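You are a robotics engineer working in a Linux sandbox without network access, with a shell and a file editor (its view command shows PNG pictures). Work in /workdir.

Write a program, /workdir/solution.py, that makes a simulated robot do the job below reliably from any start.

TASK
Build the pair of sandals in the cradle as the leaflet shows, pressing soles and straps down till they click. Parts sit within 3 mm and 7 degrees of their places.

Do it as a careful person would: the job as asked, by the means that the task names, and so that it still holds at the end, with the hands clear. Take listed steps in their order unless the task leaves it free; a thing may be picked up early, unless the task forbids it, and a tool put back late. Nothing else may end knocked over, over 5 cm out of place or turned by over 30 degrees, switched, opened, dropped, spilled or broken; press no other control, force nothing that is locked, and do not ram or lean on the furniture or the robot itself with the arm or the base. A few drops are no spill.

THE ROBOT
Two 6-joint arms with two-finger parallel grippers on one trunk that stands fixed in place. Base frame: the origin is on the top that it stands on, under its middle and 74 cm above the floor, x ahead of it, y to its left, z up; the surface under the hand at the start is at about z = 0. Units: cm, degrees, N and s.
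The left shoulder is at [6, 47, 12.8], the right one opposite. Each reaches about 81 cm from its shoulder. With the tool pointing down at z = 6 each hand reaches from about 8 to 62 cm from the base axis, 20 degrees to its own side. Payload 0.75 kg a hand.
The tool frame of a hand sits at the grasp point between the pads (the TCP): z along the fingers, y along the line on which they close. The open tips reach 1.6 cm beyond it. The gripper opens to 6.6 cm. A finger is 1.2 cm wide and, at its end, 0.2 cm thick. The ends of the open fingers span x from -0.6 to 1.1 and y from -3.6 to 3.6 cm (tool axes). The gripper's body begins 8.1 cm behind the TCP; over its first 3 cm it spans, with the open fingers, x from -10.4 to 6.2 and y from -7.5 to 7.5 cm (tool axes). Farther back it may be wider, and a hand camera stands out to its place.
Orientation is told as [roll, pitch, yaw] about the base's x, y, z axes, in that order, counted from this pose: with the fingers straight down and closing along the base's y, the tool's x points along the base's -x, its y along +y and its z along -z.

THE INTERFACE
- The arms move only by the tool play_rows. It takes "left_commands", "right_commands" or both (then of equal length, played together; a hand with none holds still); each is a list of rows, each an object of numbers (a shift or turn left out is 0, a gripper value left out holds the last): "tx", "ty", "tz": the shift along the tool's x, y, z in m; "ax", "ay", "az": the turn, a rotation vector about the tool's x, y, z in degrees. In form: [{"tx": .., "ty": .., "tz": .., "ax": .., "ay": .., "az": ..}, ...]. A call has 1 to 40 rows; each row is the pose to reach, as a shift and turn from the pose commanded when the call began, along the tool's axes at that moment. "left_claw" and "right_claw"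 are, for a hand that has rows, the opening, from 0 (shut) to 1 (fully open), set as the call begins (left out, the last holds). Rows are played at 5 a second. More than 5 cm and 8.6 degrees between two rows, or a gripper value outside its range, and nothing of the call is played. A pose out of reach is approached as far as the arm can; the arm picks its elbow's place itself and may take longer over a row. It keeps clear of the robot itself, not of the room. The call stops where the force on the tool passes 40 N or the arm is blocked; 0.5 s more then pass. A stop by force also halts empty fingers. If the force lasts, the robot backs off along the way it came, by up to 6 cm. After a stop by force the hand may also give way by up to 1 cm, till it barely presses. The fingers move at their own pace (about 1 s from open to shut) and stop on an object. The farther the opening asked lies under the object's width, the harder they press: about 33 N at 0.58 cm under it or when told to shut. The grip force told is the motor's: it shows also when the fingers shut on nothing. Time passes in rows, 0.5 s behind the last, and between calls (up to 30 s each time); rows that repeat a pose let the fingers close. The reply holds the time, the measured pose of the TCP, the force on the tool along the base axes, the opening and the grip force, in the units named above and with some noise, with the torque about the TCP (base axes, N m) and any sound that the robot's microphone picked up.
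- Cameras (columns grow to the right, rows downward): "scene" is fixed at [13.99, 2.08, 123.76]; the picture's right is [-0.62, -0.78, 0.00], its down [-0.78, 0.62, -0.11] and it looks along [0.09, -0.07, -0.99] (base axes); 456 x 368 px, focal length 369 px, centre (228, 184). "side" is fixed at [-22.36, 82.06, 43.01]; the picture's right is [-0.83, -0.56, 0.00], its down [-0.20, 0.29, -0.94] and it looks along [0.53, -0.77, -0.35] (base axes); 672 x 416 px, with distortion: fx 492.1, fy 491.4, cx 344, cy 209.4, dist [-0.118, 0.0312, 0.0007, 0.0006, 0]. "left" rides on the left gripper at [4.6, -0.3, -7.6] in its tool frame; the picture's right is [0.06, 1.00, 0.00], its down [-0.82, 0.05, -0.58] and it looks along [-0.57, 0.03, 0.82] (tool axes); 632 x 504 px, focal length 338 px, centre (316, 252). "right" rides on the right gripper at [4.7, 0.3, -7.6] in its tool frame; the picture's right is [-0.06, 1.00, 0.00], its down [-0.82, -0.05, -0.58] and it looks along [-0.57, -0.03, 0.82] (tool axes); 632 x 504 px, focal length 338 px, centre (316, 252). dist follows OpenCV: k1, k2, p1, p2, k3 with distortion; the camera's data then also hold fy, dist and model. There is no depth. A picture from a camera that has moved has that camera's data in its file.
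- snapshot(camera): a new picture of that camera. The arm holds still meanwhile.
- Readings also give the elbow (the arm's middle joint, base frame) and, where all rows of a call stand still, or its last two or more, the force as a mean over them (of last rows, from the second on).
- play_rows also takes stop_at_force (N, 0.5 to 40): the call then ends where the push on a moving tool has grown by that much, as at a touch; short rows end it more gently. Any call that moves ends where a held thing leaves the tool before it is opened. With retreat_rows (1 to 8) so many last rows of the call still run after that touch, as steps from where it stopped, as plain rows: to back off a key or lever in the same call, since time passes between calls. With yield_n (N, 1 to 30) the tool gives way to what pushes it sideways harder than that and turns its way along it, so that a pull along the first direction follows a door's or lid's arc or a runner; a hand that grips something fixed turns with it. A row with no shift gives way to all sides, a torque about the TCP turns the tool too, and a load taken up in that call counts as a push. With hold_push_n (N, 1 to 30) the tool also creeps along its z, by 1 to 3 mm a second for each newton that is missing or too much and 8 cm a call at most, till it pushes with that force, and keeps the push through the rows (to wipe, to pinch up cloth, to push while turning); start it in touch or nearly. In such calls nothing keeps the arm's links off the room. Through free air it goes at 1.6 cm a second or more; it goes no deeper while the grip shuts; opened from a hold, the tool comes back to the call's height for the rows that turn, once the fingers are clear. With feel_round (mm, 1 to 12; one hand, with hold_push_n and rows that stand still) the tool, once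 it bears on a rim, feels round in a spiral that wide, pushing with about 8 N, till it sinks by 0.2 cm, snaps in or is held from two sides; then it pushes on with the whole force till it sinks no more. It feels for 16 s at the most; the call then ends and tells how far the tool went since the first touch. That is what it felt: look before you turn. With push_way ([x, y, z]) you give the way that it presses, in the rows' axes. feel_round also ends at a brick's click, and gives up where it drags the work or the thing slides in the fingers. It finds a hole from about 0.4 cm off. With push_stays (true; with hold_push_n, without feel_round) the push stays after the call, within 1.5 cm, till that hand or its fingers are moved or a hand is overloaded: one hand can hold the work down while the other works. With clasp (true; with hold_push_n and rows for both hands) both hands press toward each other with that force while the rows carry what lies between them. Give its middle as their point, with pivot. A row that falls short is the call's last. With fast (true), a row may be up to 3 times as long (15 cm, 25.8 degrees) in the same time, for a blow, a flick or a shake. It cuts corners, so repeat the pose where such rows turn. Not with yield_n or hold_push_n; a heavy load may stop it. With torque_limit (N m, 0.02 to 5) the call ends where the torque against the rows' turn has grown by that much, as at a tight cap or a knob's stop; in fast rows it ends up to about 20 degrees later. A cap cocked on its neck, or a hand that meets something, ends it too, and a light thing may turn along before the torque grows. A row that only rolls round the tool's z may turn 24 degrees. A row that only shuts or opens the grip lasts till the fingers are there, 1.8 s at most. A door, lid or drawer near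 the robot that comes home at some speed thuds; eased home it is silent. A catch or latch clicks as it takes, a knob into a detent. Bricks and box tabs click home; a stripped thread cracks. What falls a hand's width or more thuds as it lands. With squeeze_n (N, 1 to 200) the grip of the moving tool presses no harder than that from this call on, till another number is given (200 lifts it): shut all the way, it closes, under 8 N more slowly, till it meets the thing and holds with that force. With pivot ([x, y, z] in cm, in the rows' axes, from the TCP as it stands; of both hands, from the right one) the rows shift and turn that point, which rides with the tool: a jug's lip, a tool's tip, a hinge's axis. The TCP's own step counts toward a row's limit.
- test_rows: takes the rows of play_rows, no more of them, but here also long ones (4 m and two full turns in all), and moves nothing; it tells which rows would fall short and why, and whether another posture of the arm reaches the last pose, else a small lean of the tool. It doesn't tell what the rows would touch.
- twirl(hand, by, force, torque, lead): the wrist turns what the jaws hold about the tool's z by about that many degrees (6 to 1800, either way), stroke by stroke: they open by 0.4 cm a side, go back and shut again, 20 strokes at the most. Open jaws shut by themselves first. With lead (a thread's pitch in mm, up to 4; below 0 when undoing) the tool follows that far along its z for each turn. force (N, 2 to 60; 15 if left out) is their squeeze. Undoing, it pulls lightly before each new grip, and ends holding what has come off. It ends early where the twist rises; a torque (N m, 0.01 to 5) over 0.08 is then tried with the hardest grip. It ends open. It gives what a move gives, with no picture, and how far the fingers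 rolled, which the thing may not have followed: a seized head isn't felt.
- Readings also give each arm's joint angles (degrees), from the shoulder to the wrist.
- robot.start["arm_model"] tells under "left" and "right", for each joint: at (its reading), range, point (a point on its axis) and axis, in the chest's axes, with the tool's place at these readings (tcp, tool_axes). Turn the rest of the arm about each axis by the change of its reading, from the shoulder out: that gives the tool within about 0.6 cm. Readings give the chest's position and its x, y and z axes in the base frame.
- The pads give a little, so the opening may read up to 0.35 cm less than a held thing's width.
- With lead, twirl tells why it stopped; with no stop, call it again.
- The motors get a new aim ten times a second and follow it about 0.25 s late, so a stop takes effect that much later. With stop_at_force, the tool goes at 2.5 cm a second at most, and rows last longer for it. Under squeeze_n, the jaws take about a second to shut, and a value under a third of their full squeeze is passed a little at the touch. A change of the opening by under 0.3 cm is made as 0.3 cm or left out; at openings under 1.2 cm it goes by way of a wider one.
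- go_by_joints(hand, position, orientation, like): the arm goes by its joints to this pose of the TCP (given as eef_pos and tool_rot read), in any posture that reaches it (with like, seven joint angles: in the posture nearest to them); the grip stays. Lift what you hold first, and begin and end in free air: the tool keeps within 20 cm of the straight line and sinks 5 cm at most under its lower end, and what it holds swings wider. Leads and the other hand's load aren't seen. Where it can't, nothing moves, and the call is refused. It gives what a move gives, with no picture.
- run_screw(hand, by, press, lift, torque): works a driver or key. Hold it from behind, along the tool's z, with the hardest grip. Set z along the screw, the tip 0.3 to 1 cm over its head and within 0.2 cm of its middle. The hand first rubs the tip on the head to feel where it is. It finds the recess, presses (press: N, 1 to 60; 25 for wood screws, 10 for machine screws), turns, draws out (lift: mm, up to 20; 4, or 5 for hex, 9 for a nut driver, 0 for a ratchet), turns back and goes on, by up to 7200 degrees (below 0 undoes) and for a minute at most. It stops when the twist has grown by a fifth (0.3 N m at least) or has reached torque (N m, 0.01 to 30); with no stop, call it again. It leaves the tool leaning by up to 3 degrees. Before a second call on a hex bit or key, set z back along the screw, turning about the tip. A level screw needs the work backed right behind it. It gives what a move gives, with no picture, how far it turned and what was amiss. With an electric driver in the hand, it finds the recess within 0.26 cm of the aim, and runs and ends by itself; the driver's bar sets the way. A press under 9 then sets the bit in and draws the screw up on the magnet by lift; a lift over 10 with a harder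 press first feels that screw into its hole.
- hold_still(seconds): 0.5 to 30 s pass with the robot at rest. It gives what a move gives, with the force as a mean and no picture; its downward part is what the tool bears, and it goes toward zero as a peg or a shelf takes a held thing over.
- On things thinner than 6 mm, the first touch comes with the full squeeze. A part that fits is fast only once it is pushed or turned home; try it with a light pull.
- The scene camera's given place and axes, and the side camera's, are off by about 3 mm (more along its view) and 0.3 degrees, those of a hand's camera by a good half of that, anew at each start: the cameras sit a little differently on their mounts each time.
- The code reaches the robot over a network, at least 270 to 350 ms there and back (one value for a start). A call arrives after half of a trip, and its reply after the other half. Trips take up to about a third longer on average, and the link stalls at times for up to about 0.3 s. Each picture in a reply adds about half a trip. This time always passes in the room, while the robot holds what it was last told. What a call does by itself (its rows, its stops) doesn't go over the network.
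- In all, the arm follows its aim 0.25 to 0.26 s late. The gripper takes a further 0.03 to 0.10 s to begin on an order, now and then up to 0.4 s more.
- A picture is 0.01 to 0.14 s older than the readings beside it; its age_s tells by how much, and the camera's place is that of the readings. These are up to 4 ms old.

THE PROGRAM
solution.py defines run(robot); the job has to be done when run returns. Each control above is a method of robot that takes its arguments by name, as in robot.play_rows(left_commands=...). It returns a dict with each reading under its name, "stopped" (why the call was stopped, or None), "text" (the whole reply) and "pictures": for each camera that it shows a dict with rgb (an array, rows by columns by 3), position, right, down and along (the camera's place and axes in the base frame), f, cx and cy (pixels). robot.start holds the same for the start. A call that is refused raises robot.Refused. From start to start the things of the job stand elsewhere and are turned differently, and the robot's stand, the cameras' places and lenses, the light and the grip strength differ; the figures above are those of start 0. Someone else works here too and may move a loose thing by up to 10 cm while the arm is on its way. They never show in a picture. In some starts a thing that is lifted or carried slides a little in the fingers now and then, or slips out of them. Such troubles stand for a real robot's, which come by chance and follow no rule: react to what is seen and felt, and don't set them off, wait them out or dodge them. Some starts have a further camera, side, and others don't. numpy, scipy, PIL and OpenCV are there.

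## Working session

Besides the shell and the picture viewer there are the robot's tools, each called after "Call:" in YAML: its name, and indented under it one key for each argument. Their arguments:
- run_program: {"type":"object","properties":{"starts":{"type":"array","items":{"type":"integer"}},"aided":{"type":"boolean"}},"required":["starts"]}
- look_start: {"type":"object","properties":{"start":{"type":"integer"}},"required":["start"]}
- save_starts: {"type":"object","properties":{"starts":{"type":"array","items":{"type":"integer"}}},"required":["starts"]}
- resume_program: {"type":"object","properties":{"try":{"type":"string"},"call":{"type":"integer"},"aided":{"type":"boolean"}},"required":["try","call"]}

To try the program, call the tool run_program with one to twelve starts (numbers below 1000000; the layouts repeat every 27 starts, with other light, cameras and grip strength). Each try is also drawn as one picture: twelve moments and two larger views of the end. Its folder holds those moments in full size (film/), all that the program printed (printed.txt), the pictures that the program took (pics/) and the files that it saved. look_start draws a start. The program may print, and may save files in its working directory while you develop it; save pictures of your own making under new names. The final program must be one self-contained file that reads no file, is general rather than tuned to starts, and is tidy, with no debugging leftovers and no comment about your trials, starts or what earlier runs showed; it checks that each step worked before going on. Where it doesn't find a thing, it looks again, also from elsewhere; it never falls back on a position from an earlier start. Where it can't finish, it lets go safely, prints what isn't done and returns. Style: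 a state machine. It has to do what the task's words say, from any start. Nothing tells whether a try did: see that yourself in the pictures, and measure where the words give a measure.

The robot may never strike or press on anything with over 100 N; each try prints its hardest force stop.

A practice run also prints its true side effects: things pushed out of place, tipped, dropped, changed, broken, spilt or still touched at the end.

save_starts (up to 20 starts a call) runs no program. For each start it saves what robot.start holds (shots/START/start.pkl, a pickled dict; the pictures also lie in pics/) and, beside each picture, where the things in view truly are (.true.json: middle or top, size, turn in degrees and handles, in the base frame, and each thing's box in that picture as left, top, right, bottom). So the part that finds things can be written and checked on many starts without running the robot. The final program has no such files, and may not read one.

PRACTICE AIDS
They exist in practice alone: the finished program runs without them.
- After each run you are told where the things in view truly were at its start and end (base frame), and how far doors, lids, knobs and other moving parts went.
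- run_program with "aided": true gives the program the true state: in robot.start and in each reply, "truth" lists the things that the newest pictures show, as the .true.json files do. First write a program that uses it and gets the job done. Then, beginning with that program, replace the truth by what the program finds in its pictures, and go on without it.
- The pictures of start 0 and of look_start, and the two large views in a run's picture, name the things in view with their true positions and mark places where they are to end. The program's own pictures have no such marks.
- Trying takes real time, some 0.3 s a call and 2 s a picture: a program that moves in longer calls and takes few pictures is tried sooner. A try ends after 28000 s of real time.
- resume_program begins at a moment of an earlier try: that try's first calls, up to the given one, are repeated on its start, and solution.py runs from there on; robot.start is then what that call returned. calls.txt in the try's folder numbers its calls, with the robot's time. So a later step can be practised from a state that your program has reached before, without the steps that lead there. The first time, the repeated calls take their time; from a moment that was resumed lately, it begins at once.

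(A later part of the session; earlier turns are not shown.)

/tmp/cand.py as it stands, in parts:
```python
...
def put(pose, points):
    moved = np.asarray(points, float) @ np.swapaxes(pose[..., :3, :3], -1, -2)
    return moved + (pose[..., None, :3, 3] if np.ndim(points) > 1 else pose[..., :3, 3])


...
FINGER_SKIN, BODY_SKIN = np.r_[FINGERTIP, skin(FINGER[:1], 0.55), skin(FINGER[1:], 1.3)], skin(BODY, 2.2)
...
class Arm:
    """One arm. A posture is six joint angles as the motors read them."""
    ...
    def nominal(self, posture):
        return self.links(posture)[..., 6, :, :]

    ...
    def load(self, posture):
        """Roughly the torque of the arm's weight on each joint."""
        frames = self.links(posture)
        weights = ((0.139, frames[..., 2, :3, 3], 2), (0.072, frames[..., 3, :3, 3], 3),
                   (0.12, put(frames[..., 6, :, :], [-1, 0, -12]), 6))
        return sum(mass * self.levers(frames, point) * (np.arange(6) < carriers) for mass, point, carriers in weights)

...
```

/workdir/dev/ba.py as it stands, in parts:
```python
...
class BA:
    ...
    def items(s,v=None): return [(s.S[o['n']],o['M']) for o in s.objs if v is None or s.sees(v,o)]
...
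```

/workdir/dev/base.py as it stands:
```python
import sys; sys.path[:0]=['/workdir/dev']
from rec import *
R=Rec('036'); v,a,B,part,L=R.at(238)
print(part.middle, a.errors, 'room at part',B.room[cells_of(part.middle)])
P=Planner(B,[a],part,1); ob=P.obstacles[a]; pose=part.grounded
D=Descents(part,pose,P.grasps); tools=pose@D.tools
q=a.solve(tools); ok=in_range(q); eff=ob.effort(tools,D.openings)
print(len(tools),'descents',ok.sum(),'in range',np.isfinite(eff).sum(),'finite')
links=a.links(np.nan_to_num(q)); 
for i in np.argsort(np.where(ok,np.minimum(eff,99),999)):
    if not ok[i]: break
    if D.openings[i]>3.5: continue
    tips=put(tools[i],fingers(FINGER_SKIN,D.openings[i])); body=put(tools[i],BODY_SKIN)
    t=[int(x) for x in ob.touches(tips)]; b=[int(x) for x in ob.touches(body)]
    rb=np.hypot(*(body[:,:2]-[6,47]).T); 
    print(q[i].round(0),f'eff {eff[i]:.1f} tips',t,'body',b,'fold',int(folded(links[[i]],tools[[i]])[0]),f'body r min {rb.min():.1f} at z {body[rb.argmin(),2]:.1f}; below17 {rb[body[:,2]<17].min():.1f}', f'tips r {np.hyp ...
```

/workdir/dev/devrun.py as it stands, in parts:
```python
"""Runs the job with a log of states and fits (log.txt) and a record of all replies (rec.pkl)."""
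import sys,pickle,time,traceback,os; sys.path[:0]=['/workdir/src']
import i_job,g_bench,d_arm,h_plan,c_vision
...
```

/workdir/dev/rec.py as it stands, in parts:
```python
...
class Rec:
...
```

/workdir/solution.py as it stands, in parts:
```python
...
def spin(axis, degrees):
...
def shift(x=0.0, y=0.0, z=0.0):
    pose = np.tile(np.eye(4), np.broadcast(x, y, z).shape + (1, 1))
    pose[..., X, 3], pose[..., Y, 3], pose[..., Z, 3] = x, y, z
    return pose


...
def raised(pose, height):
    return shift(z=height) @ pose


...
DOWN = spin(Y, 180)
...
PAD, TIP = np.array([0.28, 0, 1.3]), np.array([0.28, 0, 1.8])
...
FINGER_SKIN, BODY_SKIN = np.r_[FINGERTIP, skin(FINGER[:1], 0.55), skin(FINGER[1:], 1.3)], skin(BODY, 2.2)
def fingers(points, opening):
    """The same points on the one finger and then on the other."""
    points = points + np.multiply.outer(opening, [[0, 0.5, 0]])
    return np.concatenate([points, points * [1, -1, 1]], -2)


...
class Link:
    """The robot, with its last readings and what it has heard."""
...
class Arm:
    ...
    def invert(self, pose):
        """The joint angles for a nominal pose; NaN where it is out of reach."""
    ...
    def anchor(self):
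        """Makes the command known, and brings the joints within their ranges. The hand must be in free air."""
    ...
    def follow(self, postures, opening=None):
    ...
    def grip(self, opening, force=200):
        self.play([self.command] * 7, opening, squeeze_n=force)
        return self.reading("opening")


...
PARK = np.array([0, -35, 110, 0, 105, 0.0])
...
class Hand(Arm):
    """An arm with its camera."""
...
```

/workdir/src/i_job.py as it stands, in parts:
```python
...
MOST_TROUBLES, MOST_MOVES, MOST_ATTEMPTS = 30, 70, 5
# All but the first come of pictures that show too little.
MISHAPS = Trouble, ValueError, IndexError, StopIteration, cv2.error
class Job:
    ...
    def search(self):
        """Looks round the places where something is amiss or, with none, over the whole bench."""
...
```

```bash
cd /workdir && python3 dev/base.py; python3 dev/base2.py; sed -n 255,289p src/b_shapes.py; python3 - <<'E'
import sys; sys.path[:0]=['/workdir/dev']
from rec import *
R=Rec('036')
for n in range(236,250):
    e=R.rec[n]; r=e['r']
    print(n,e['c'],{k:v for k,v in r.items() if 'reach' in k or k=='stopped'})
E
```

```text
[11.25 36.25  0.79] [-0.3   0.54 -0.75  2.24  1.19 -0.03  0.02  0.03 -0.01  0.04 -0.12  0.16  0.1   0.  ] room at part 0.0
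240 descents 172 in range 2 finite
[-63.  -4. 146.  -3.  68.  -1.] eff 8.3 tips [0, 1, 1, 1] body [0, 0, 0, 0] fold 0 body r min 10.9 at z 11.6; below17 10.9 tips r 11.3
[-64. -34. 162.  -2.  50.  -3.] eff inf tips [1, 1, 1, 1] body [1, 1, 1, 1] fold 0 body r min 6.1 at z 9.6; below17 6.1 tips r 10.4
[ -63.  -35.  163.   -2.   51. -157.] eff inf tips [1, 1, 1, 1] body [1, 1, 1, 1] fold 1 body r min 2.1 at z 14.3; below17 2.1 tips r 9.3
[-64. -34. 162.  -2.  50.   9.] eff inf tips [1, 1, 1, 1] body [1, 1, 1, 1] fold 1 body r min 5.8 at z 9.6; below17 5.8 tips r 10.1
[-65. -34. 162.  -2.  50.  33.] eff inf tips [1, 1, 1, 1] body [1, 1, 1, 1] fold 0 body r min 6.4 at z 9.6; below17 6.4 tips r 9.2
[ -63.  -35.  163.   -2.   51. -145.] eff inf tips [1, 1, 1, 1] body [1, 1, 1, 1] fold 1 body r min 4.3 at z 13.2; below17 4.3 tips r 8.8
[-65. -34. 162.  -2.  50.  21.] eff inf tips [1, 1, 1, 1] body [1, 1, 1, 1] fold 1 body r min 5.8 at z 9.6; below17 5.8 tips r 9.7
[ -90.  -37.  165.   17.   52. -100.] eff inf tips [1, 1, 1, 1] body [1, 1, 1, 1] fold 1 body r min 3.1 at z 12.3; below17 3.1 tips r 6.9
[-86.  -7. 149.  11.  65.  16.] eff inf tips [1, 1, 1, 1] body [0, 0, 0, 0] fold 0 body r min 10.0 at z 11.6; below17 10.0 tips r 10.2
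[ -85.   -9.  150.   11.   66. -163.] eff inf tips [1, 1, 1, 1] body [1, 1, 1, 1] fold 0 body r min 7.9 at z 14.6; below17 7.9 tips r 10.0
[-74.  -5. 147.   4.  67.   8.] eff inf tips [1, 1, 1, 1] body [0, 0, 0, 0] fold 0 body r min 10.3 at z 11.6; below17 10.3 tips r 10.8
[-63. -34. 162.  -2.  51. -50.] eff inf tips [1, 1, 1, 1] body [1, 1, 1, 1] fold 1 body r min 5.0 at z 10.6; below17 5.0 tips r 8.5
[-38. -39. 166. -21.  52.  95.] eff inf tips [1, 1, 1, 1] body [1, 1, 1, 1] fold 1 body r min 2.7 at z 12.3; below17 2.7 tips r 6.9
[-56. -19. 154.  -7.  58. -15.] eff inf tips [1, 1, 1, 1] body [1, 1, 1, 1] fold 0 body r min 7.9 at z 10.9; below17 7.9 tips r 10.5
[-35. -38. 166. -21.  52. -82.] eff inf tips [1, 1, 1, 1] body [1, 1, 1, 1] fold 1 body r min 2.7 at z 12.3; below17 2.7 tips r 7.5
[ -83.  -25.  159.   11.   56. -138.] eff inf tips [1, 1, 1, 1] body [1, 1, 1, 1] fold 1 body r min 5.4 at z 11.1; below17 5.4 tips r 8.9
[-63. -18. 154.  -3.  58.  -1.] eff inf tips [0, 0, 1, 1] body [0, 0, 1, 1] fold 0 body r min 8.3 at z 10.9; below17 8.3 tips r 11.3
[-78. -21. 156.   7.  57.  26.] eff inf tips [1, 1, 1, 1] body [1, 1, 1, 1] fold 0 body r min 7.9 at z 11.0; below17 7.9 tips r 9.6
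[ -77.  -22.  156.    7.   58. -153.] eff inf tips [1, 1, 1, 1] body [1, 1, 1, 1] fold 0 body r min 6.3 at z 16.7; below17 6.3 tips r 9.4
[ -70.  -20.  155.    2.   59. -167.] eff inf tips [1, 1, 1, 1] body [1, 1, 1, 1] fold 1 body r min 4.5 at z 16.7; below17 4.5 tips r 10.3
[-71. -19. 154.   2.  58.  12.] eff inf tips [1, 1, 1, 1] body [0, 1, 1, 1] fold 0 body r min 7.9 at z 10.9; below17 7.9 tips r 10.6
[-65. -35. 163.  -2.  51. 105.] eff inf tips [1, 1, 1, 1] body [1, 1, 1, 1] fold 1 body r min 4.0 at z 10.6; below17 4.0 tips r 8.4
[-63. -34. 162.  -2.  51. -73.] eff inf tips [1, 1, 1, 1] body [1, 1, 1, 1] fold 1 body r min 4.0 at z 10.6; below17 4.0 tips r 8.1
[-63. -34. 162.  -2.  51. -61.] eff inf tips [1, 1, 1, 1] body [1, 1, 1, 1] fold 1 body r min 4.1 at z 10.6; below17 4.1 tips r 8.2
[-64. -35. 163.  -2.  51. 117.] eff inf tips [1, 1, 1, 1] body [1, 1, 1, 1] fold 1 body r min 4.2 at z 10.6; below17 4.2 tips r 8.3
[-65. -35. 163.  -2.  51.  93.] eff inf tips [1, 1, 1, 1] body [1, 1, 1, 1] fold 1 body r min 4.4 at z 11.5; below17 4.4 tips r 8.5
[-63. -34. 162.  -2.  51. -85.] eff inf tips [1, 1, 1, 1] body [1, 1, 1, 1] fold 1 body r min 4.4 at z 10.6; below17 4.4 tips r 8.3
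[-64. -34. 162.  -2.  50. -26.] eff inf tips [1, 1, 1, 1] body [1, 1, 1, 1] fold 1 body r min 6.0 at z 9.6; below17 6.0 tips r 9.6
[-64. -35. 163.  -2.  51. 130.] eff inf tips [1, 1, 1, 1] body [1, 1, 1, 1] fold 1 body r min 5.3 at z 10.6; below17 5.3 tips r 8.4
[-65. -34. 162.  -2.  51.  81.] eff inf tips [1, 1, 1, 1] body [1, 1, 1, 1] fold 1 body r min 4.4 at z 11.5; below17 4.4 tips r 8.2
[-63. -34. 162.  -2.  51. -97.] eff inf tips [1, 1, 1, 1] body [1, 1, 1, 1] fold 1 body r min 4.4 at z 11.5; below17 4.4 tips r 8.6
[-64. -35. 163.  -2.  51. 142.] eff inf tips [1, 1, 1, 1] body [1, 1, 1, 1] fold 1 body r min 5.0 at z 11.0; below17 5.0 tips r 8.6
[-63. -34. 162.  -2.  50. -38.] eff inf tips [1, 1, 1, 1] body [1, 1, 1, 1] fold 0 body r min 6.5 at z 10.6; below17 6.5 tips r 9.0
[ -62.  -34.  162.   -2.   51. -109.] eff inf tips [1, 1, 1, 1] body [1, 1, 1, 1] fold 1 body r min 4.0 at z 10.6; below17 4.0 tips r 8.4
[-65. -34. 162.  -2.  51.  69.] eff inf tips [1, 1, 1, 1] body [1, 1, 1, 1] fold 1 body r min 3.9 at z 10.6; below17 3.9 tips r 8.1
[-63. -35. 163.  -2.  51. 166.] eff inf tips [1, 1, 1, 1] body [1, 1, 1, 1] fold 1 body r min 1.0 at z 14.3; below17 1.0 tips r 9.7
[-64. -35. 163.  -2.  51. 154.] eff inf tips [1, 1, 1, 1] body [1, 1, 1, 1] fold 1 body r min 2.9 at z 14.3; below17 2.9 tips r 9.1
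[-65. -34. 162.  -2.  51.  57.] eff inf tips [1, 1, 1, 1] body [1, 1, 1, 1] fold 1 body r min 4.3 at z 10.6; below17 4.3 tips r 8.3
[ -62.  -34.  162.   -2.   51. -121.] eff inf tips [1, 1, 1, 1] body [1, 1, 1, 1] fold 1 body r min 4.5 at z 10.6; below17 4.5 tips r 8.3
[ -63.  -35.  162.   -2.   51. -133.] eff inf tips [1, 1, 1, 1] body [1, 1, 1, 1] fold 1 body r min 5.7 at z 10.6; below17 5.7 tips r 8.4
[-64. -34. 162.  -2.  50. -14.] eff inf tips [1, 1, 1, 1] body [1, 1, 1, 1] fold 1 body r min 5.7 at z 9.6; below17 5.7 tips r 9.9
[-65. -34. 162.  -2.  50.  45.] eff inf tips [1, 1, 1, 1] body [1, 1, 1, 1] fold 1 body r min 5.5 at z 10.6; below17 5.5 tips r 8.6
[ 11.  -7. 165. -39.  64. -18.] eff inf tips [1, 1, 1, 1] body [1, 1, 1, 1] fold 1 body r min 2.7 at z 8.5; below17 2.7 tips r 5.9
[ 11.  -9. 165. -39.  65. 161.] eff inf tips [1, 1, 1, 1] body [1, 1, 1, 1] fold 1 body r min 2.7 at z 9.0; below17 2.7 tips r 5.9
[-90.   9. 142.  13.  76.  10.] eff inf tips [1, 1, 1, 1] body [0, 0, 0, 0] fold 0 body r min 12.3 at z 7.8; below17 12.3 tips r 10.3
[-63.  11. 137.  -3.  79.  -1.] eff inf tips [0, 1, 1, 1] body [0, 0, 0, 0] fold 0 body r min 14.0 at z 11.5; below17 14.0 tips r 11.3
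[-136.   -6.  164.   34.   64.   18.] eff inf tips [1, 1, 1, 1] body [1, 1, 1, 1] fold 1 body r min 3.2 at z 9.9; below17 3.2 tips r 6.3
[-21.   4. 148. -26.  71. -15.] eff inf tips [1, 1, 1, 1] body [0, 0, 1, 1] fold 0 body r min 8.9 at z 7.8; below17 8.9 tips r 9.4
[-135.   -8.  163.   34.   65. -161.] eff inf tips [1, 1, 1, 1] body [1, 1, 1, 1] fold 1 body r min 3.1 at z 9.7; below17 3.1 tips r 6.3
[-21.   3. 149. -26.  72. 165.] eff inf tips [1, 1, 1, 1] body [0, 0, 1, 1] fold 0 body r min 8.6 at z 8.3; below17 8.6 tips r 9.6
[-35.   8. 142. -18.  75. -11.] eff inf tips [1, 1, 1, 1] body [0, 0, 1, 1] fold 0 body r min 11.8 at z 7.8; below17 11.8 tips r 10.3
[-119.    0.  155.   27.   68.   16.] eff inf tips [1, 1, 1, 1] body [1, 1, 1, 1] fold 0 body r min 6.0 at z 9.9; below17 6.0 tips r 8.2
[-118.   -1.  155.   28.   69. -163.] eff inf tips [1, 1, 1, 1] body [1, 1, 1, 1] fold 0 body r min 6.1 at z 9.7; below17 6.1 tips r 8.3
[ -6.  -2. 157. -33.  68. 163.] eff inf tips [1, 1, 1, 1] body [1, 1, 1, 1] fold 0 body r min 5.5 at z 9.7; below17 5.5 tips r 7.9
[ -6.  -1. 156. -33.  67. -17.] eff inf tips [1, 1, 1, 1] body [1, 1, 1, 1] fold 0 body r min 5.4 at z 9.9; below17 5.4 tips r 7.9
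[-104.    4.  148.   20.   73. -165.] eff inf tips [1, 1, 1, 1] body [0, 0, 1, 1] fold 0 body r min 9.1 at z 8.3; below17 9.1 tips r 9.7
[-104.    5.  147.   20.   72.   14.] eff inf tips [1, 1, 1, 1] body [0, 0, 0, 1] fold 0 body r min 9.4 at z 7.8; below17 9.4 tips r 9.6
[-49.  10. 138. -11.  78.  -6.] eff inf tips [1, 1, 1, 1] body [0, 0, 0, 0] fold 0 body r min 13.3 at z 11.5; below17 13.3 tips r 10.7
[-30. -14. 155. -23.  63. 154.] eff inf tips [1, 1, 1, 1] body [1, 1, 1, 1] fold 0 body r min 6.8 at z 10.9; below17 6.8 tips r 9.2
[-29. -12. 154. -23.  62. -26.] eff inf tips [1, 1, 1, 1] body [1, 1, 1, 1] fold 0 body r min 6.7 at z 10.9; below17 6.7 tips r 9.1
[-76.  11. 138.   5.  78.   5.] eff inf tips [1, 1, 1, 1] body [0, 0, 0, 0] fold 0 body r min 13.4 at z 11.5; below17 13.4 tips r 10.7
[-116.  -28.  166.   30.   59. -134.] eff inf tips [1, 1, 1, 1] body [1, 1, 1, 1] fold 1 body r min 3.1 at z 9.0; below17 3.1 tips r 6.4
[-40.  -8. 150. -16.  65. -18.] eff inf tips [1, 1, 1, 1] body [0, 0, 0, 1] fold 0 body r min 9.8 at z 8.6; below17 9.8 tips r 10.0
[-118.  -27.  166.   29.   58.   43.] eff inf tips [1, 1, 1, 1] body [1, 1, 1, 1] fold 1 body r min 3.1 at z 9.9; below17 3.1 tips r 6.6
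[-106.  -19.  159.   24.   61. -145.] eff inf tips [1, 1, 1, 1] body [1, 1, 1, 1] fold 1 body r min 4.7 at z 10.9; below17 4.7 tips r 8.2
[-108.  -18.  159.   24.   60.   33.] eff inf tips [1, 1, 1, 1] body [1, 1, 1, 1] fold 1 body r min 4.6 at z 10.9; below17 4.6 tips r 8.4
[-19. -21. 161. -30.  61. 144.] eff inf tips [1, 1, 1, 1] body [1, 1, 1, 1] fold 1 body r min 4.4 at z 10.9; below17 4.4 tips r 7.9
[-18. -19. 160. -29.  60. -35.] eff inf tips [1, 1, 1, 1] body [1, 1, 1, 1] fold 1 body r min 4.4 at z 10.9; below17 4.4 tips r 8.2
[-40.  -9. 150. -17.  66. 162.] eff inf tips [1, 1, 1, 1] body [1, 1, 1, 1] fold 0 body r min 8.0 at z 14.6; below17 8.0 tips r 9.9
[ -96.  -13.  154.   18.   64. -155.] eff inf tips [1, 1, 1, 1] body [1, 1, 1, 1] fold 0 body r min 7.3 at z 10.9; below17 7.3 tips r 9.3
[-97. -12. 154.  17.  63.  24.] eff inf tips [1, 1, 1, 1] body [1, 1, 1, 1] fold 0 body r min 7.2 at z 10.9; below17 7.2 tips r 9.2
[-52.  -5. 147. -10.  67.  -9.] eff inf tips [1, 1, 1, 1] body [0, 0, 0, 0] fold 0 body r min 10.3 at z 11.6; below17 10.3 tips r 10.7
[ -8. -29. 167. -34.  58. -46.] eff inf tips [1, 1, 1, 1] body [1, 1, 1, 1] fold 1 body r min 2.6 at z 11.6; below17 2.6 tips r 6.3
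[-10. -31. 167. -35.  59. 132.] eff inf tips [1, 1, 1, 1] body [1, 1, 1, 1] fold 1 body r min 2.7 at z 11.9; below17 2.7 tips r 6.1
[-90. -30. 162.  15.  54.  57.] eff inf tips [1, 1, 1, 1] body [1, 1, 1, 1] fold 1 body r min 4.5 at z 13.7; below17 4.5 tips r 8.4
[-48. -21. 156. -12.  57. -29.] eff inf tips [1, 1, 1, 1] body [1, 1, 1, 1] fold 0 body r min 7.4 at z 11.0; below17 7.4 tips r 9.5
[-37. -31. 162. -20.  54. -61.] eff inf tips [1, 1, 1, 1] body [1, 1, 1, 1] fold 1 body r min 4.3 at z 13.4; below17 4.3 tips r 8.4
[-49. -23. 157. -12.  58. 151.] eff inf tips [1, 1, 1, 1] body [1, 1, 1, 1] fold 0 body r min 6.8 at z 16.7; below17 6.8 tips r 9.3
[-42. -25. 159. -16.  55. -43.] eff inf tips [1, 1, 1, 1] body [1, 1, 1, 1] fold 1 body r min 4.9 at z 11.0; below17 4.9 tips r 8.7
[-85. -25. 159.  11.  56.  40.] eff inf tips [1, 1, 1, 1] body [1, 1, 1, 1] fold 1 body r min 5.2 at z 11.0; below17 5.2 tips r 8.8
[-39. -32. 163. -20.  54. 118.] eff inf tips [1, 1, 1, 1] body [1, 1, 1, 1] fold 1 body r min 4.3 at z 11.5; below17 4.3 tips r 7.7
[-55. -21. 155.  -8.  59. 165.] eff inf tips [1, 1, 1, 1] body [1, 1, 1, 1] fold 1 body r min 4.6 at z 16.7; below17 4.6 tips r 10.1
[ -88.  -30.  162.   15.   54. -121.] eff inf tips [1, 1, 1, 1] body [1, 1, 1, 1] fold 1 body r min 4.4 at z 13.8; below17 4.4 tips r 8.0
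[-43. -27. 159. -17.  56. 136.] eff inf tips [1, 1, 1, 1] body [1, 1, 1, 1] fold 1 body r min 5.0 at z 11.1; below17 5.0 tips r 8.9
[-92. -37. 166.  17.  52.  78.] eff inf tips [1, 1, 1, 1] body [1, 1, 1, 1] fold 1 body r min 3.1 at z 12.3; below17 3.1 tips r 7.6
[-86. -44. 168.  15.  49. -71.] eff inf tips [1, 1, 1, 1] body [1, 1, 1, 1] fold 1 body r min 3.5 at z 12.3; below17 3.5 tips r 7.3
[[-62.71  11.18 137.    -2.88  78.82  -0.58]
 [-62.71   4.05 135.59  -2.87  87.34  -0.68]
 [-62.59   7.72 127.07  -2.78  92.19  -0.64]] [inf 1.3 0. ] [False False False]
body min z 0.9 [15.44 23.3   0.9 ] [0, 0, 0, 0]
upper min z 35.06 [ 2.83 44.43 35.06] [0, 0, 0, 0]
fore min z 12.03 [14.18 22.41 12.03] [0, 0, 0, 0]
accepted [-63.2  -9.6 143.7  -3.1  74.4  -1.2] lump r 10.58 z 13.9 to upper 10.64 tips r 11.28 z 3.25
refused  [-63.1  -8.9 144.4  -2.7  73.3  -1. ] lump r 10.42 z 13.4 to upper 10.44 tips r 11.10 z 2.78
026_start37 266 play_rows [-62.5  -9.2 143.4  -4.1  74.5  -2.5] lump r 10.70 z 13.9 to upper 10.76 tips r 11.35 z 3.26
026_start37 267 play_rows [-62.   -8.3 144.   -3.8  73.3  -2.1] lump r 10.57 z 13.4 to upper 10.59 tips r 11.17 z 2.72
026_start37 268 play_rows [-61.7  -6.8 144.6  -3.5  71.6  -1.9] lump r 10.54 z 12.7 to upper 10.54 tips r 11.08 z 2.02
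026_start37 269 snapshot [-61.7  -6.8 144.6  -3.5  71.6  -1.9] lump r 10.54 z 12.7 to upper 10.54 tips r 11.08 z 2.02
026_start37 270 play_rows [-61.7  -3.5 145.7  -3.5  67.2  -1.8] lump r 10.52 z 11.0 to upper 10.67 tips r 11.07 z 0.35
026_start37 271 play_rows [-61.7  -3.5 145.7  -3.5  67.2  -1.8] lump r 10.52 z 11.0 to upper 10.67 tips r 11.07 z 0.35
026_start37 272 play_rows [-62.  -16.2 138.8  -3.4  85.2  -2.9] lump r 10.88 z 18.4 to upper 12.01 tips r 99.00 z 7.76
029_start64 384 play_rows [-66.   -9.5 143.6  -1.6  74.8   1.1] lump r 10.71 z 14.0 to upper 10.78 tips r 11.40 z 3.31
029_start64 385 play_rows [-65.7  -8.4 144.2  -1.1  73.2   1.1] lump r 10.66 z 13.3 to upper 10.68 tips r 11.32 z 2.68
029_start64 386 play_rows [-65.4  -7.5 144.6  -1.   72.2   1.4] lump r 10.66 z 12.9 to upper 10.66 tips r 11.28 z 2.23
029_start64 387 snapshot [-65.4  -7.5 144.6  -1.   72.2   1.4] lump r 10.66 z 12.9 to upper 10.66 tips r 11.28 z 2.23
029_start64 388 play_rows [-65.4  -4.6 145.6  -1.   68.2   1.3] lump r 10.64 z 11.4 to upper 10.73 tips r 11.26 z 0.74
029_start64 389 play_rows [-65.4  -4.6 145.6  -1.   68.2   1.3] lump r 10.64 z 11.4 to upper 10.73 tips r 11.26 z 0.74
029_start64 390 play_rows [-65.2 -16.6 138.5  -0.9  86.1   2.1] lump r 10.97 z 18.8 to upper 12.22 tips r 99.00 z 8.05
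029_start64 391 snapshot [-65.2 -16.6 138.5  -0.9  86.1   2.1] lump r 10.97 z 18.8 to upper 12.22 tips r 99.00 z 8.05
029_start64 392 play_rows [-72.1   4.7 113.9  20.1  60.1  71.3] lump r 27.75 z 19.1 to upper 27.15 tips r 99.00 z 6.87
029_start64 393 play_rows [-75.5  15.2 101.1  30.7  47.1 106.9] lump r 35.95 z 27.5 to upper 30.84 tips r 99.00 z 7.80
029_start64 394 play_rows [-75.5  15.2 101.1  30.7  47.1 106.9] lump r 35.95 z 27.5 to upper 30.84 tips r 99.00 z 7.80
029_start64 395 play_rows [-75.4  15.8 101.7  30.6  47.3 106.9] lump r 35.97 z 26.9 to upper 30.77 tips r 99.00 z 6.94
029_start64 396 play_rows [-75.4  12.9  98.5  29.2  50.5 109.3] lump r 35.88 z 30.3 to upper 31.06 tips r 99.00 z 10.84
029_start64 397 go_by_joints [-75.4  12.9  98.5  29.2  50.5 109.3] lump r 35.88 z 30.3 to upper 31.06 tips r 99.00 z 10.84
029_start64 398 snapshot [-75.4  12.9  98.5  29.2  50.5 109.3] lump r 35.88 z 30.3 to upper 31.06 tips r 99.00 z 10.84
029_start64 399 play_rows [-75.4  13.2  98.6  29.1  50.5 109.2] lump r 35.94 z 30.1 to upper 31.05 tips r 99.00 z 10.49
029_start64 400 play_rows [-75.4  13.2  98.6  29.1  50.5 109.2] lump r 35.94 z 30.1 to upper 31.05 tips r 99.00 z 10.49
029_start64 401 play_rows [-75.7  11.   95.8  27.5  53.7 111.7] lump r 35.71 z 32.9 to upper 31.23 tips r 99.00 z 13.56
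029_start64 402 play_rows [-75.4  10.   93.2  26.4  57.2 113.6] lump r 35.72 z 34.9 to upper 31.33 tips r 99.00 z 15.52
029_start64 403 play_rows [-52.3 -10.3  99.9   0.7  86.6  47.4] lump r 23.64 z 33.7 to upper 26.66 tips r 99.00 z 21.67
029_start64 404 play_rows [-49.6 -12.7 100.7  -2.3  90.1  39.6] lump r 22.70 z 35.0 to upper 26.47 tips r 99.00 z 22.58
029_start64 405 snapshot [-49.6 -12.7 100.7  -2.3  90.1  39.6] lump r 22.70 z 35.0 to upper 26.47 tips r 99.00 z 22.58
029_start64 406 play_rows [-74.    3.6  82.2  -2.4  92.2 -40.3] lump r 31.00 z 34.8 to upper 29.58 tips r 99.00 z 22.68
029_start64 407 snapshot [-74.    3.6  82.2  -2.4  92.2 -40.3] lump r 31.00 z 34.8 to upper 29.58 tips r 99.00 z 22.68
029_start64 408 play_rows [  0.2 -35.4 109.8   0.2 105.1   0.3] lump r 10.31 z 38.8 to upper 21.57 tips r 99.00 z 26.97
029_start64 409 play_rows [  0.2 -35.4 109.8   0.2 105.1   0.3] lump r 10.31 z 38.8 to upper 21.57 tips r 99.00 z 26.97
029_start64 410 snapshot [  0.2 -35.4 109.8   0.2 105.1   0.3] lump r 10.31 z 38.8 to upper 21.57 tips r 99.00 z 26.97
029_start64 411 play_rows [  0.2 -35.4 109.8   0.2 105.1   0.3] lump r 10.31 z 38.8 to upper 21.57 tips r 99.00 z 26.97
029_start64 412 snapshot [  0.2 -35.4 109.8   0.2 105.1   0.3] lump r 10.31 z 38.8 to upper 21.57 tips r 99.00 z 26.97
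029_start64 413 play_rows [  0.2 -35.4 109.8   0.2 105.1   0.3] lump r 10.31 z 38.8 to upper 21.57 tips r 99.00 z 26.97
029_start64 414 play_rows [-75.1  12.5  98.5  -2.4  66.7 -86.3] lump r 33.20 z 20.4 to upper 30.77 tips r 99.00 z 8.17
029_start64 415 snapshot [-75.1  12.5  98.5  -2.4  66.7 -86.3] lump r 33.20 z 20.4 to upper 30.77 tips r 99.00 z 8.17
029_start64 416 play_rows [-75.2  15.7 103.   -2.7  59.8 -86.3] lump r 32.92 z 16.1 to upper 30.79 tips r 37.49 z 3.80
029_start64 417 play_rows [-75.   16.3 103.3  -2.1  59.1 -86.3] lump r 32.96 z 15.6 to upper 30.85 tips r 37.41 z 3.28
029_start64 418 play_rows [-74.7  16.5 103.8  -1.9  58.1 -86. ] lump r 32.89 z 15.2 to upper 30.86 tips r 37.01 z 2.85
029_start64 419 snapshot [-74.7  16.5 103.8  -1.9  58.1 -86. ] lump r 32.89 z 15.2 to upper 30.86 tips r 37.01 z 2.85
029_start64 420 play_rows [-74.7  18.1 104.9  -1.8  55.4 -86. ] lump r 32.91 z 13.6 to upper 31.04 tips r 35.93 z 1.24
029_start64 421 play_rows [-74.7  18.1 104.9  -1.8  55.4 -86. ] lump r 32.91 z 13.6 to upper 31.04 tips r 35.93 z 1.24
029_start64 422 play_rows [-74.6  14.3 101.7  -2.   60.8 -85.7] lump r 33.18 z 17.5 to upper 31.00 tips r 39.25 z 5.35
028 refused [-41.2 -21.5 157.2 -56.2  37.9 -99.3] lump r 9.30 z 9.4 to upper 9.91 tips r 22.10 z 3.41
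BENCH_FROM, BENCH_TO = np.array([-40, -60.7]), np.array([42, 60])
CRADLE, LEAFLET = make_cradle(), make_leaflet()
RACKS = {side: make_rack(side) for side in (1, -1)}

# The hand as convex pieces, in tool axes. A finger's y counts from its pad.
FINGERTIP = np.array([[0.78, 0.03, 1.85], [-0.22, 0, 1.77], [-2.146, 0.537, -3.5], [1.526, 2.069, -2.2]])
FINGER = [np.r_[FINGERTIP, [[-2.5, 0.62, -4.5], [-2.5, 2.6, -4.5], [2.3, 0.5, -2.9], [1.75, 2.5, -3.0]]],
          np.r_[[(x, y, z) for x, z in circle(1.85, -3.75, 1.05, 10) for y in (0.5, 2.65)],
                grid([-2.4, 2.1], [0.6, 2.7], [-4.4, -5.6])]]
BODY = [grid([-2.4, 2.4], [-6, 6], [-7.8, -5.6]), grid([-2.4, 3.2], [-7.5, 7.5], [-10.6, -7.8]),
        grid([3, 6.3], [-1.6, 1.6], [-10, -6.8]), grid([-2.8, 2.8], [-3, 3], [-22.5, -10.6]),
        np.array([(x, y, z) for x, z in ((-9.2, -8.2), (-10.5, -11.5), (-6.6, -13.3), (-2, -12.5), (-5, -10))
                  for y in (-2.4, 2.4)])]
PAD, TIP = np.array([0.28, 0, 1.3]), np.array([0.28, 0, 1.8])


def skin(pieces, spacing):
    """Points spread over the surfaces of convex pieces."""
    points = [*pieces]
    for piece in pieces:
        for a, b, c in piece[ConvexHull(piece).simplices]:
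            parts = np.linspace(0, 1, int(max(norm(b - a), norm(c - a), norm(c - b)) / spacing) + 2)
            parts = grid(parts, parts)
            points.append(a + parts[parts.sum(1) < 1.001] @ [b - a, c - a])
    points = np.concatenate(points)
    return points[np.unique(np.floor(points / spacing), axis=0, return_index=True)[1]]


FINGER_SKIN, BODY_SKIN = np.r_[FINGERTIP, skin(FINGER[:1], 0.55), skin(FINGER[1:], 1.3)], skin(BODY, 2.2)


def fingers(points, opening):
    """The same points on the one finger and then on the other."""
    points = points + np.multiply.outer(opening, [[0, 0.5, 0]])
    return np.concatenate([points, points * [1, -1, 1]], -2)
236 play_rows {'stopped': None}
237 play_rows {'stopped': None}
238 snapshot {'stopped': None}
239 play_rows {'stopped': None}
240 play_rows {'stopped': None, 'left hand out of reach, approached as far as the arm can': "row 2 (row 2: the arm would meet the robot's body; short by 0.4 cm and 0.0 degrees)"}
241 play_rows {'stopped': None, 'left hand out of reach, approached as far as the arm can': "row 1 (row 1: the arm would meet the robot's body; short by 0.4 cm and 0.0 degrees)"}
242 play_rows {'stopped': None}
243 play_rows {'stopped': None}
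244 play_rows {'stopped': None, 'left hand out of reach, approached as far as the arm can': "row 1 (row 1: the arm would meet the robot's body; short by 0.4 cm and 0.0 degrees)"}
245 play_rows {'stopped': None}
246 play_rows {'stopped': None, 'left hand out of reach, approached as far as the arm can': "row 2 (row 2: the arm would meet the robot's body; short by 0.8 cm and 1.0 degrees)"}
247 play_rows {'stopped': None, 'left hand out of reach, approached as far as the arm can': "row 1 (row 1: the arm would meet the robot's body; short by 0.6 cm and 0.0 degrees)"}
248 play_rows {'stopped': None}
249 play_rows {'stopped': None, 'left hand out of reach, approached as far as the arm can': "row 2 (row 2: the arm would meet the robot's body; short by 1.4 cm and 1.0 degrees)"}
```

```bash
cd /workdir && grep -l "out of reach" runs/03[1-5]*/calls.txt 2>/dev/null | head; ls runs/035_start145; head -5 runs/035_start145/calls.txt; ls runs/*/rec.pkl | wc -l; python3 - <<'E'
import pickle,glob,collections
for f in sorted(glob.glob('/workdir/runs/*/rec.pkl')):
    try: d=pickle.load(open(f,'rb'))
    except Exception as ex: print(f,'ERR',ex); continue
    out=[]
    for e in d['rec']:
        r=e.get('r')
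        if isinstance(r,dict):
            for k,v in r.items():
                if 'reach' in k: out.append((e['n'],k[:5],str(v)[:110]))
    if out: print(f.split('/')[-2],len(out),out[:3])
E
```

```text
calls.txt
film
film.png
pics
printed.txt
solution.py
1 1.0 s go_by_joints
2 4.5 s play_rows
3 5.6 s go_by_joints
4 8.6 s play_rows
5 9.6 s play_rows
64
/workdir/runs/020_start1/rec.pkl ERR No module named 'c_vision'
/workdir/runs/020_start4/rec.pkl ERR No module named 'c_vision'
/workdir/runs/021_start1/rec.pkl ERR No module named 'c_vision'
/workdir/runs/021_start4/rec.pkl ERR No module named 'c_vision'
/workdir/runs/022_start1/rec.pkl ERR No module named 'c_vision'
/workdir/runs/022_start4/rec.pkl ERR No module named 'c_vision'
/workdir/runs/023_start18/rec.pkl ERR No module named 'c_vision'
/workdir/runs/023_start3/rec.pkl ERR No module named 'c_vision'
/workdir/runs/025_start27/rec.pkl ERR No module named 'c_vision'
/workdir/runs/025_start33/rec.pkl ERR No module named 'c_vision'
/workdir/runs/025_start34/rec.pkl ERR No module named 'c_vision'
/workdir/runs/025_start35/rec.pkl ERR No module named 'c_vision'
/workdir/runs/025_start36/rec.pkl ERR No module named 'c_vision'
/workdir/runs/026_start29/rec.pkl ERR No module named 'c_vision'
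/workdir/runs/026_start35/rec.pkl ERR No module named 'c_vision'
/workdir/runs/026_start37/rec.pkl ERR No module named 'c_vision'
/workdir/runs/026_start38/rec.pkl ERR No module named 'c_vision'
/workdir/runs/026_start39/rec.pkl ERR No module named 'c_vision'
/workdir/runs/026_start40/rec.pkl ERR No module named 'c_vision'
/workdir/runs/026_start41/rec.pkl ERR No module named 'c_vision'
/workdir/runs/026_start42/rec.pkl ERR No module named 'c_vision'
/workdir/runs/026_start43/rec.pkl ERR No module named 'c_vision'
/workdir/runs/026_start44/rec.pkl ERR No module named 'c_vision'
/workdir/runs/027_start31/rec.pkl ERR No module named 'c_vision'
/workdir/runs/027_start46/rec.pkl ERR No module named 'c_vision'
/workdir/runs/027_start47/rec.pkl ERR No module named 'c_vision'
/workdir/runs/027_start48/rec.pkl ERR No module named 'c_vision'
/workdir/runs/027_start50/rec.pkl ERR No module named 'c_vision'
/workdir/runs/027_start51/rec.pkl ERR No module named 'c_vision'
/workdir/runs/027_start52/rec.pkl ERR No module named 'c_vision'
/workdir/runs/027_start53/rec.pkl ERR No module named 'c_vision'
/workdir/runs/028_start28/rec.pkl ERR No module named 'c_vision'
/workdir/runs/028_start54/rec.pkl ERR No module named 'c_vision'
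/workdir/runs/028_start56/rec.pkl ERR No module named 'c_vision'
/workdir/runs/028_start57/rec.pkl ERR No module named 'c_vision'
/workdir/runs/028_start59/rec.pkl ERR No module named 'c_vision'
/workdir/runs/028_start60/rec.pkl ERR No module named 'c_vision'
/workdir/runs/028_start61/rec.pkl ERR No module named 'c_vision'
/workdir/runs/028_start62/rec.pkl ERR No module named 'c_vision'
/workdir/runs/029_start63/rec.pkl ERR No module named 'c_vision'
/workdir/runs/029_start64/rec.pkl ERR No module named 'c_vision'
/workdir/runs/029_start65/rec.pkl ERR No module named 'c_vision'
/workdir/runs/029_start66/rec.pkl ERR No module named 'c_vision'
/workdir/runs/029_start67/rec.pkl ERR No module named 'c_vision'
/workdir/runs/029_start68/rec.pkl ERR No module named 'c_vision'
/workdir/runs/029_start69/rec.pkl ERR No module named 'c_vision'
/workdir/runs/029_start70/rec.pkl ERR No module named 'c_vision'
/workdir/runs/029_start71/rec.pkl ERR No module named 'c_vision'
/workdir/runs/029_start72/rec.pkl ERR No module named 'c_vision'
/workdir/runs/030_start73/rec.pkl ERR No module named 'c_vision'
/workdir/runs/030_start74/rec.pkl ERR No module named 'c_vision'
/workdir/runs/030_start75/rec.pkl ERR No module named 'c_vision'
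/workdir/runs/030_start76/rec.pkl ERR No module named 'c_vision'
/workdir/runs/030_start77/rec.pkl ERR No module named 'c_vision'
/workdir/runs/030_start78/rec.pkl ERR No module named 'c_vision'
/workdir/runs/030_start79/rec.pkl ERR No module named 'c_vision'
/workdir/runs/030_start80/rec.pkl ERR No module named 'c_vision'
/workdir/runs/030_start82/rec.pkl ERR No module named 'c_vision'
/workdir/runs/030_start84/rec.pkl ERR No module named 'c_vision'
/workdir/runs/034_start125/rec.pkl ERR No module named 'c_vision'
/workdir/runs/036_start145/rec.pkl ERR No module named 'c_vision'
```

```bash
cd /workdir && cat > dev/refusals.py <<'E'
import sys; sys.path[:0]=['/workdir/src','/workdir/dev']
from i_job import *
import pickle,glob
np.set_printoptions(precision=1,suppress=True,linewidth=200)
arms={h:Arm(None,h) for h in('left','right')}
for f in sorted(glob.glob('/workdir/runs/*/rec.pkl')):
    try: d=pickle.load(open(f,'rb'))
    except Exception as ex: print(f,'ERR',ex); continue
    out=[]; least=(99,)
    rec=d['rec']
    for e,nx in zip(rec,rec[1:]):
        r=e.get('r')
        if not isinstance(r,dict): continue
        notes=[(k,v) for k,v in r.items() if 'reach' in k]
        for k,v in notes: out.append((e['n'],k[:5],str(v)[:110]))
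        if e['c']=='play_rows' and not notes and 'before' in nx:
            for h,a in arms.items():
                c=nx['before'].get(h)
                if c is None or f'{h}_commands' not in e['k']: continue
                body=put(a.nominal(c),BODY_SKIN); dist=np.hypot(np.hypot(*(body[:,:2]-a.shoulder[:2]).T),(body[:,2]-14).clip(0))
                least=min(least,(round(float(dist.min()),1),e['n'],h,round(float(body[dist.argmin(),2]),1)))
    print(f.split('/')[-2],least,len(out),out[:2])
E
python3 dev/refusals.py
```

```text
019_start1 (12.9, 852, 'right', 11.7) 0 []
020_start1 (12.7, 281, 'left', 23.7) 0 []
020_start4 (12.9, 237, 'left', 24.0) 0 []
021_start1 (18.2, 39, 'left', 29.9) 0 []
021_start4 (15.2, 253, 'right', 15.3) 0 []
022_start1 (12.9, 452, 'right', 11.8) 0 []
022_start4 (12.9, 636, 'left', 12.2) 0 []
023_start18 (12.2, 344, 'left', 12.2) 0 []
023_start3 (12.1, 511, 'right', 22.5) 0 []
025_start27 (10.4, 320, 'left', 11.6) 0 []
025_start29 (19.7, 149, 'right', 23.9) 0 []
025_start33 (11.9, 343, 'right', 15.5) 0 []
025_start34 (11.6, 189, 'right', 12.0) 0 []
025_start35 (12.6, 302, 'left', 14.2) 0 []
025_start36 (9.9, 214, 'right', 12.1) 0 []
026_start29 (12.1, 175, 'right', 10.5) 0 []
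026_start35 (9.2, 708, 'right', 15.3) 0 []
026_start37 (10.5, 268, 'left', 12.7) 0 []
026_start38 (10.5, 751, 'right', 14.3) 0 []
026_start39 (11.8, 364, 'right', 14.4) 0 []
026_start40 (9.9, 269, 'left', 15.2) 0 []
026_start41 (11.7, 371, 'right', 13.9) 0 []
026_start42 (13.5, 289, 'left', 11.8) 0 []
026_start43 (11.9, 242, 'left', 14.2) 0 []
026_start44 (12.2, 344, 'right', 11.5) 0 []
027_start28 (23.9, 2, 'left', 35.6) 0 []
027_start31 (12.8, 305, 'left', 11.6) 0 []
027_start46 (11.1, 245, 'left', 12.9) 0 []
027_start47 (9.9, 667, 'right', 12.1) 0 []
027_start48 (10.9, 699, 'right', 15.4) 0 []
027_start50 (11.1, 218, 'right', 12.1) 0 []
027_start51 (10.5, 247, 'left', 13.0) 0 []
027_start52 (12.5, 273, 'left', 13.3) 0 []
027_start53 (10.8, 269, 'left', 11.9) 0 []
028_start28 (12.6, 355, 'left', 23.7) 0 []
028_start54 (10.5, 308, 'left', 11.6) 0 []
028_start56 (12.2, 178, 'right', 12.2) 0 []
028_start57 (11.9, 277, 'left', 12.5) 0 []
028_start59 (12.6, 162, 'left', 22.8) 0 []
028_start60 (12.9, 238, 'right', 23.7) 0 []
028_start61 (11.3, 247, 'right', 12.5) 0 []
028_start62 (9.2, 771, 'right', 15.3) 1 [(750, 'left ', "row 3 (row 3: the arm would meet the robot's body; short by 0.3 cm and 0.0 degrees)")]
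029_start63 (10.0, 212, 'right', 14.3) 0 []
029_start64 (10.6, 388, 'left', 11.4) 0 []
029_start65 (10.5, 758, 'right', 14.4) 0 []
029_start66 (11.7, 483, 'right', 13.7) 0 []
029_start67 (9.9, 296, 'left', 15.2) 0 []
029_start68 (12.5, 1133, 'right', 22.4) 0 []
029_start69 (12.2, 777, 'right', 22.9) 0 []
029_start70 (10.8, 340, 'left', 11.6) 0 []
029_start71 (10.5, 426, 'right', 13.6) 0 []
029_start72 (12.2, 375, 'left', 12.3) 0 []
030_start73 (11.3, 268, 'left', 13.0) 0 []
030_start74 (9.8, 284, 'right', 12.5) 0 []
030_start75 (13.5, 292, 'left', 11.9) 0 []
030_start76 (13.3, 429, 'right', 12.7) 0 []
030_start77 (11.2, 316, 'right', 12.8) 0 []
030_start78 (10.2, 322, 'left', 12.6) 0 []
030_start79 (10.4, 259, 'left', 15.0) 0 []
030_start80 (9.4, 265, 'right', 15.6) 0 []
030_start82 (12.1, 690, 'left', 22.4) 0 []
030_start84 (10.4, 338, 'left', 10.4) 0 []
034_start125 (20.6, 46, 'left', 31.5) 0 []
036_start145 (10.2, 243, 'left', 12.4) 17 [(240, 'left ', "row 2 (row 2: the arm would meet the robot's body; short by 0.4 cm and 0.0 degrees)"), (241, 'left ', "row 1 (row 1: the arm would meet the robot's body; short by 0.4 cm and 0.0 degrees)")]
```

```bash
cd /workdir && cat dev/stub.py | head -40; cat > dev/probe_base.py <<'E'
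import sys,re; sys.path[:0]=['/workdir/src']
from i_job import *
np.set_printoptions(precision=1,suppress=True,linewidth=200)
def run(robot):
    link=Link(robot); a=Hand(link,'left'); a.anchor(); a.follow([PARK],6.6)
    first=True
    for opening in (4.1,3.1,0):
        a.grip(opening)
        for bearing in (-63,-90,-45,-20,0) if opening==4.1 else (-63,):
            for slant in (15,30,40,48):
                for z in (1.0,3.5):
                    rs=np.arange(17,7.9,-0.25)
                    T=[shift(6,47,0)@spin(Z,bearing)@shift(r,0,z)@spin(Y,slant)@DOWN@shift(*-PAD) for r in rs]
                    T=np.array([raised(T[0],12),raised(T[0],5),*T])
                    rows=list(map(to_row,inv(a.nominal(a.command))@T))
                    try: r=robot.test_rows(left_commands=rows)
                    except robot.Refused as e: print('refused',e); continue
                    if first: print(r['text'][:1500]); print({k:v for k,v in r.items() if k not in('text','pictures')}); first=False
                    m=re.search(r'row (\d+)[^\n]{0,90}',r['text'])
                    if not m: print(opening,bearing,slant,z,'all fine'); continue
                    i=int(m.group(1))-1; t=T[i]
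                    body=put(t,BODY_SKIN); tips=put(t,fingers(FINGER_SKIN,opening)); rb=np.hypot(*(body[:,:2]-[6,47]).T)
                    print(opening,bearing,slant,z,'first refused pad r',rs[max(i-2,0)] if i>1 else 'start',f'body r {rb.min():.1f} z {body[rb.argmin(),2]:.1f}',a.invert(t),m.group(0)[:110])
E
cp dev/probe_base.py solution.py
```

```text
import sys; sys.path.insert(0,'/workdir/dev')
import devrun
from devrun import run
devrun.G.stop=lambda j,name: len(j.troubles)>7
```

Call:
run_program:
  starts: [145]

```text
start 145: the program ran to its end; ended at 35 s after 61 calls; force stops 0; side effects: none; picture: runs/037_start145/film.png
truly, at the start (base frame, cm): left outsole middle [28.5, 13.9, 0.8], turned 5.0 degrees; heel cushion middle [11.3, 36.1, 0.8], turned 164.0 degrees; right outsole middle [29.0, -20.1, 0.8], turned -4.0 degrees; heel cushion middle [56.2, -44.0, 0.8], turned -105.0 degrees; left cork midsole middle [26.8, 25.1, 0.9], turned -4.0 degrees; left footbed middle [25.5, 34.8, 0.4], turned 5.0 degrees; heel strap middle [38.8, 34.6, 0.9], turned 75.0 degrees; ankle strap middle [42.4, 16.6, 0.8], turned 6.0 degrees; middle strap middle [37.7, 44.9, 0.8], turned 77.0 degrees; toe strap middle [61.1, 36.8, 0.8], turned -7.0 degrees; right cork midsole middle [27.0, -31.0, 0.9], turned -7.0 degrees; right footbed middle [24.7, -43.2, 0.4], turned 10.0 degrees; heel strap middle [57.0, -26.6, 0.9], turned -51.0 degrees; ankle strap middle [14.2, -1.4, 0.8], turned -142.0 degrees; middle strap middle [46.0, 3.1, 0.8], turned 82.0 degrees; toe strap middle [33.9, -54.7, 0.8], turned 166.0 degrees
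truly, at the end (base frame, cm): left outsole middle [28.5, 13.9, 0.8], turned 5.0 degrees; heel cushion middle [11.3, 36.1, 0.8], turned 164.0 degrees; right outsole middle [29.0, -20.1, 0.8], turned -4.0 degrees; heel cushion middle [56.2, -44.0, 0.8], turned -105.0 degrees; left cork midsole middle [26.8, 25.1, 0.9], turned -4.0 degrees; left footbed middle [25.5, 34.8, 0.4], turned 5.0 degrees; heel strap middle [38.8, 34.6, 0.9], turned 75.0 degrees; ankle strap middle [42.4, 16.6, 0.8], turned 6.0 degrees; middle strap middle [37.7, 44.9, 0.8], turned 77.0 degrees; toe strap middle [61.1, 36.8, 0.8], turned -7.0 degrees; right cork midsole middle [27.0, -31.0, 0.9], turned -7.0 degrees; right footbed middle [24.7, -43.2, 0.4], turned 10.0 degrees; heel strap middle [57.0, -26.6, 0.9], turned -51.0 degrees; ankle strap middle [14.2, -1.4, 0.8], turned -142.0 degrees; middle strap middle [46.0, 3.1, 0.8], turned 82.0 degrees; toe strap middle [33.9, -54.7, 0.8], turned 166.0 degrees
0 3.5 first refused pad r 11.5 body r 10.5 z 13.5 [-63.   -8.4 144.4  -0.   74.   -0. ] row 25, 26, 27, 28, 29, 30, 31, 32, 33, 34, 35, 36, 37, 38, 39 (row 25: the arm would meet the r
3.1 -63 40 1.0 first refused pad r 10.25 body r 11.0 z 11.1 [-63.    3.7 143.6   0.   72.7   0. ] row 30, 31, 32, 33, 34, 35, 36, 37, 38, 39 (row 30: the arm would meet the robot's body; short b
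3.1 -63 40 3.5 first refused pad r 11.5 body r 12.2 z 13.6 [-63.    0.5 139.9  -0.   79.6  -0. ] row 25, 26, 27, 28, 29, 30, 31, 32, 33, 34, 35, 36, 37, 38, 39 (row 25: the arm would meet the r
3.1 -63 48 1.0 first refused pad r 9.75 body r 11.8 z 10.9 [-63.   10.2 140.8  -0.   77.   -0. ] row 32, 33, 34, 35, 36, 37, 38, 39 (row 32: the arm would meet the robot's body; short by 0.5 cm
3.1 -63 48 3.5 first refused pad r 11.5 body r 13.6 z 13.4 [-63.    7.4 136.5  -0.   84.1  -0. ] row 25, 26, 27, 28, 29, 30, 31, 32, 33, 34, 35, 36, 37, 38, 39 (row 25: the arm would meet the r
0 -63 15 1.0 first refused pad r 11.5 body r 7.9 z 10.4 [-63.  -17.7 154.1  -0.   58.6   0. ] row 25, 26, 27, 28, 29, 30, 31, 32, 33, 34, 35, 36, 37, 38, 39 (row 25: the arm would meet the r
0 -63 15 3.5 first refused pad r 11.25 body r 7.7 z 12.9 [-63.  -23.4 152.    0.   66.3   0. ] row 26, 27, 28, 29, 30, 31, 32, 33, 34, 35, 36, 37, 38, 39 (row 26: the arm would meet the robot
0 -63 30 1.0 first refused pad r 10.5 body r 9.5 z 11.0 [-63.   -5.1 148.1  -0.   67.1   0. ] row 29, 30, 31, 32, 33, 34, 35, 36, 37, 38, 39 (row 29: the arm would meet the robot's body; sho
0 -63 30 3.5 first refused pad r 11.25 body r 10.2 z 13.5 [-63.   -8.9 144.9  -0.   74.    0. ] row 26, 27, 28, 29, 30, 31, 32, 33, 34, 35, 36, 37, 38, 39 (row 26: the arm would meet the robot
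0 -63 40 1.0 first refused pad r 10.25 body r 11.0 z 11.1 [-63.    3.7 143.6   0.   72.7   0. ] row 30, 31, 32, 33, 34, 35, 36, 37, 38, 39 (row 30: the arm would meet the robot's body; short b
0 -63 40 3.5 first refused pad r 11.25 body r 12.0 z 13.6 [-63.    0.2 140.4   0.   79.4  -0. ] row 26, 27, 28, 29, 30, 31, 32, 33, 34, 35, 36, 37, 38, 39 (row 26: the arm would meet the robot
0 -63 48 1.0 first refused pad r 9.75 body r 11.8 z 10.9 [-63.   10.2 140.8  -0.   77.   -0. ] row 32, 33, 34, 35, 36, 37, 38, 39 (row 32: the arm would meet the robot's body; short by 0.5 cm
0 -63 48 3.5 first refused pad r 11.25 body r 13.3 z 13.4 [-63.    7.1 137.   -0.   83.9   0. ] row 26, 27, 28, 29, 30, 31, 32, 33, 34, 35, 36, 37, 38, 39 (row 26: the arm would meet the robot
```

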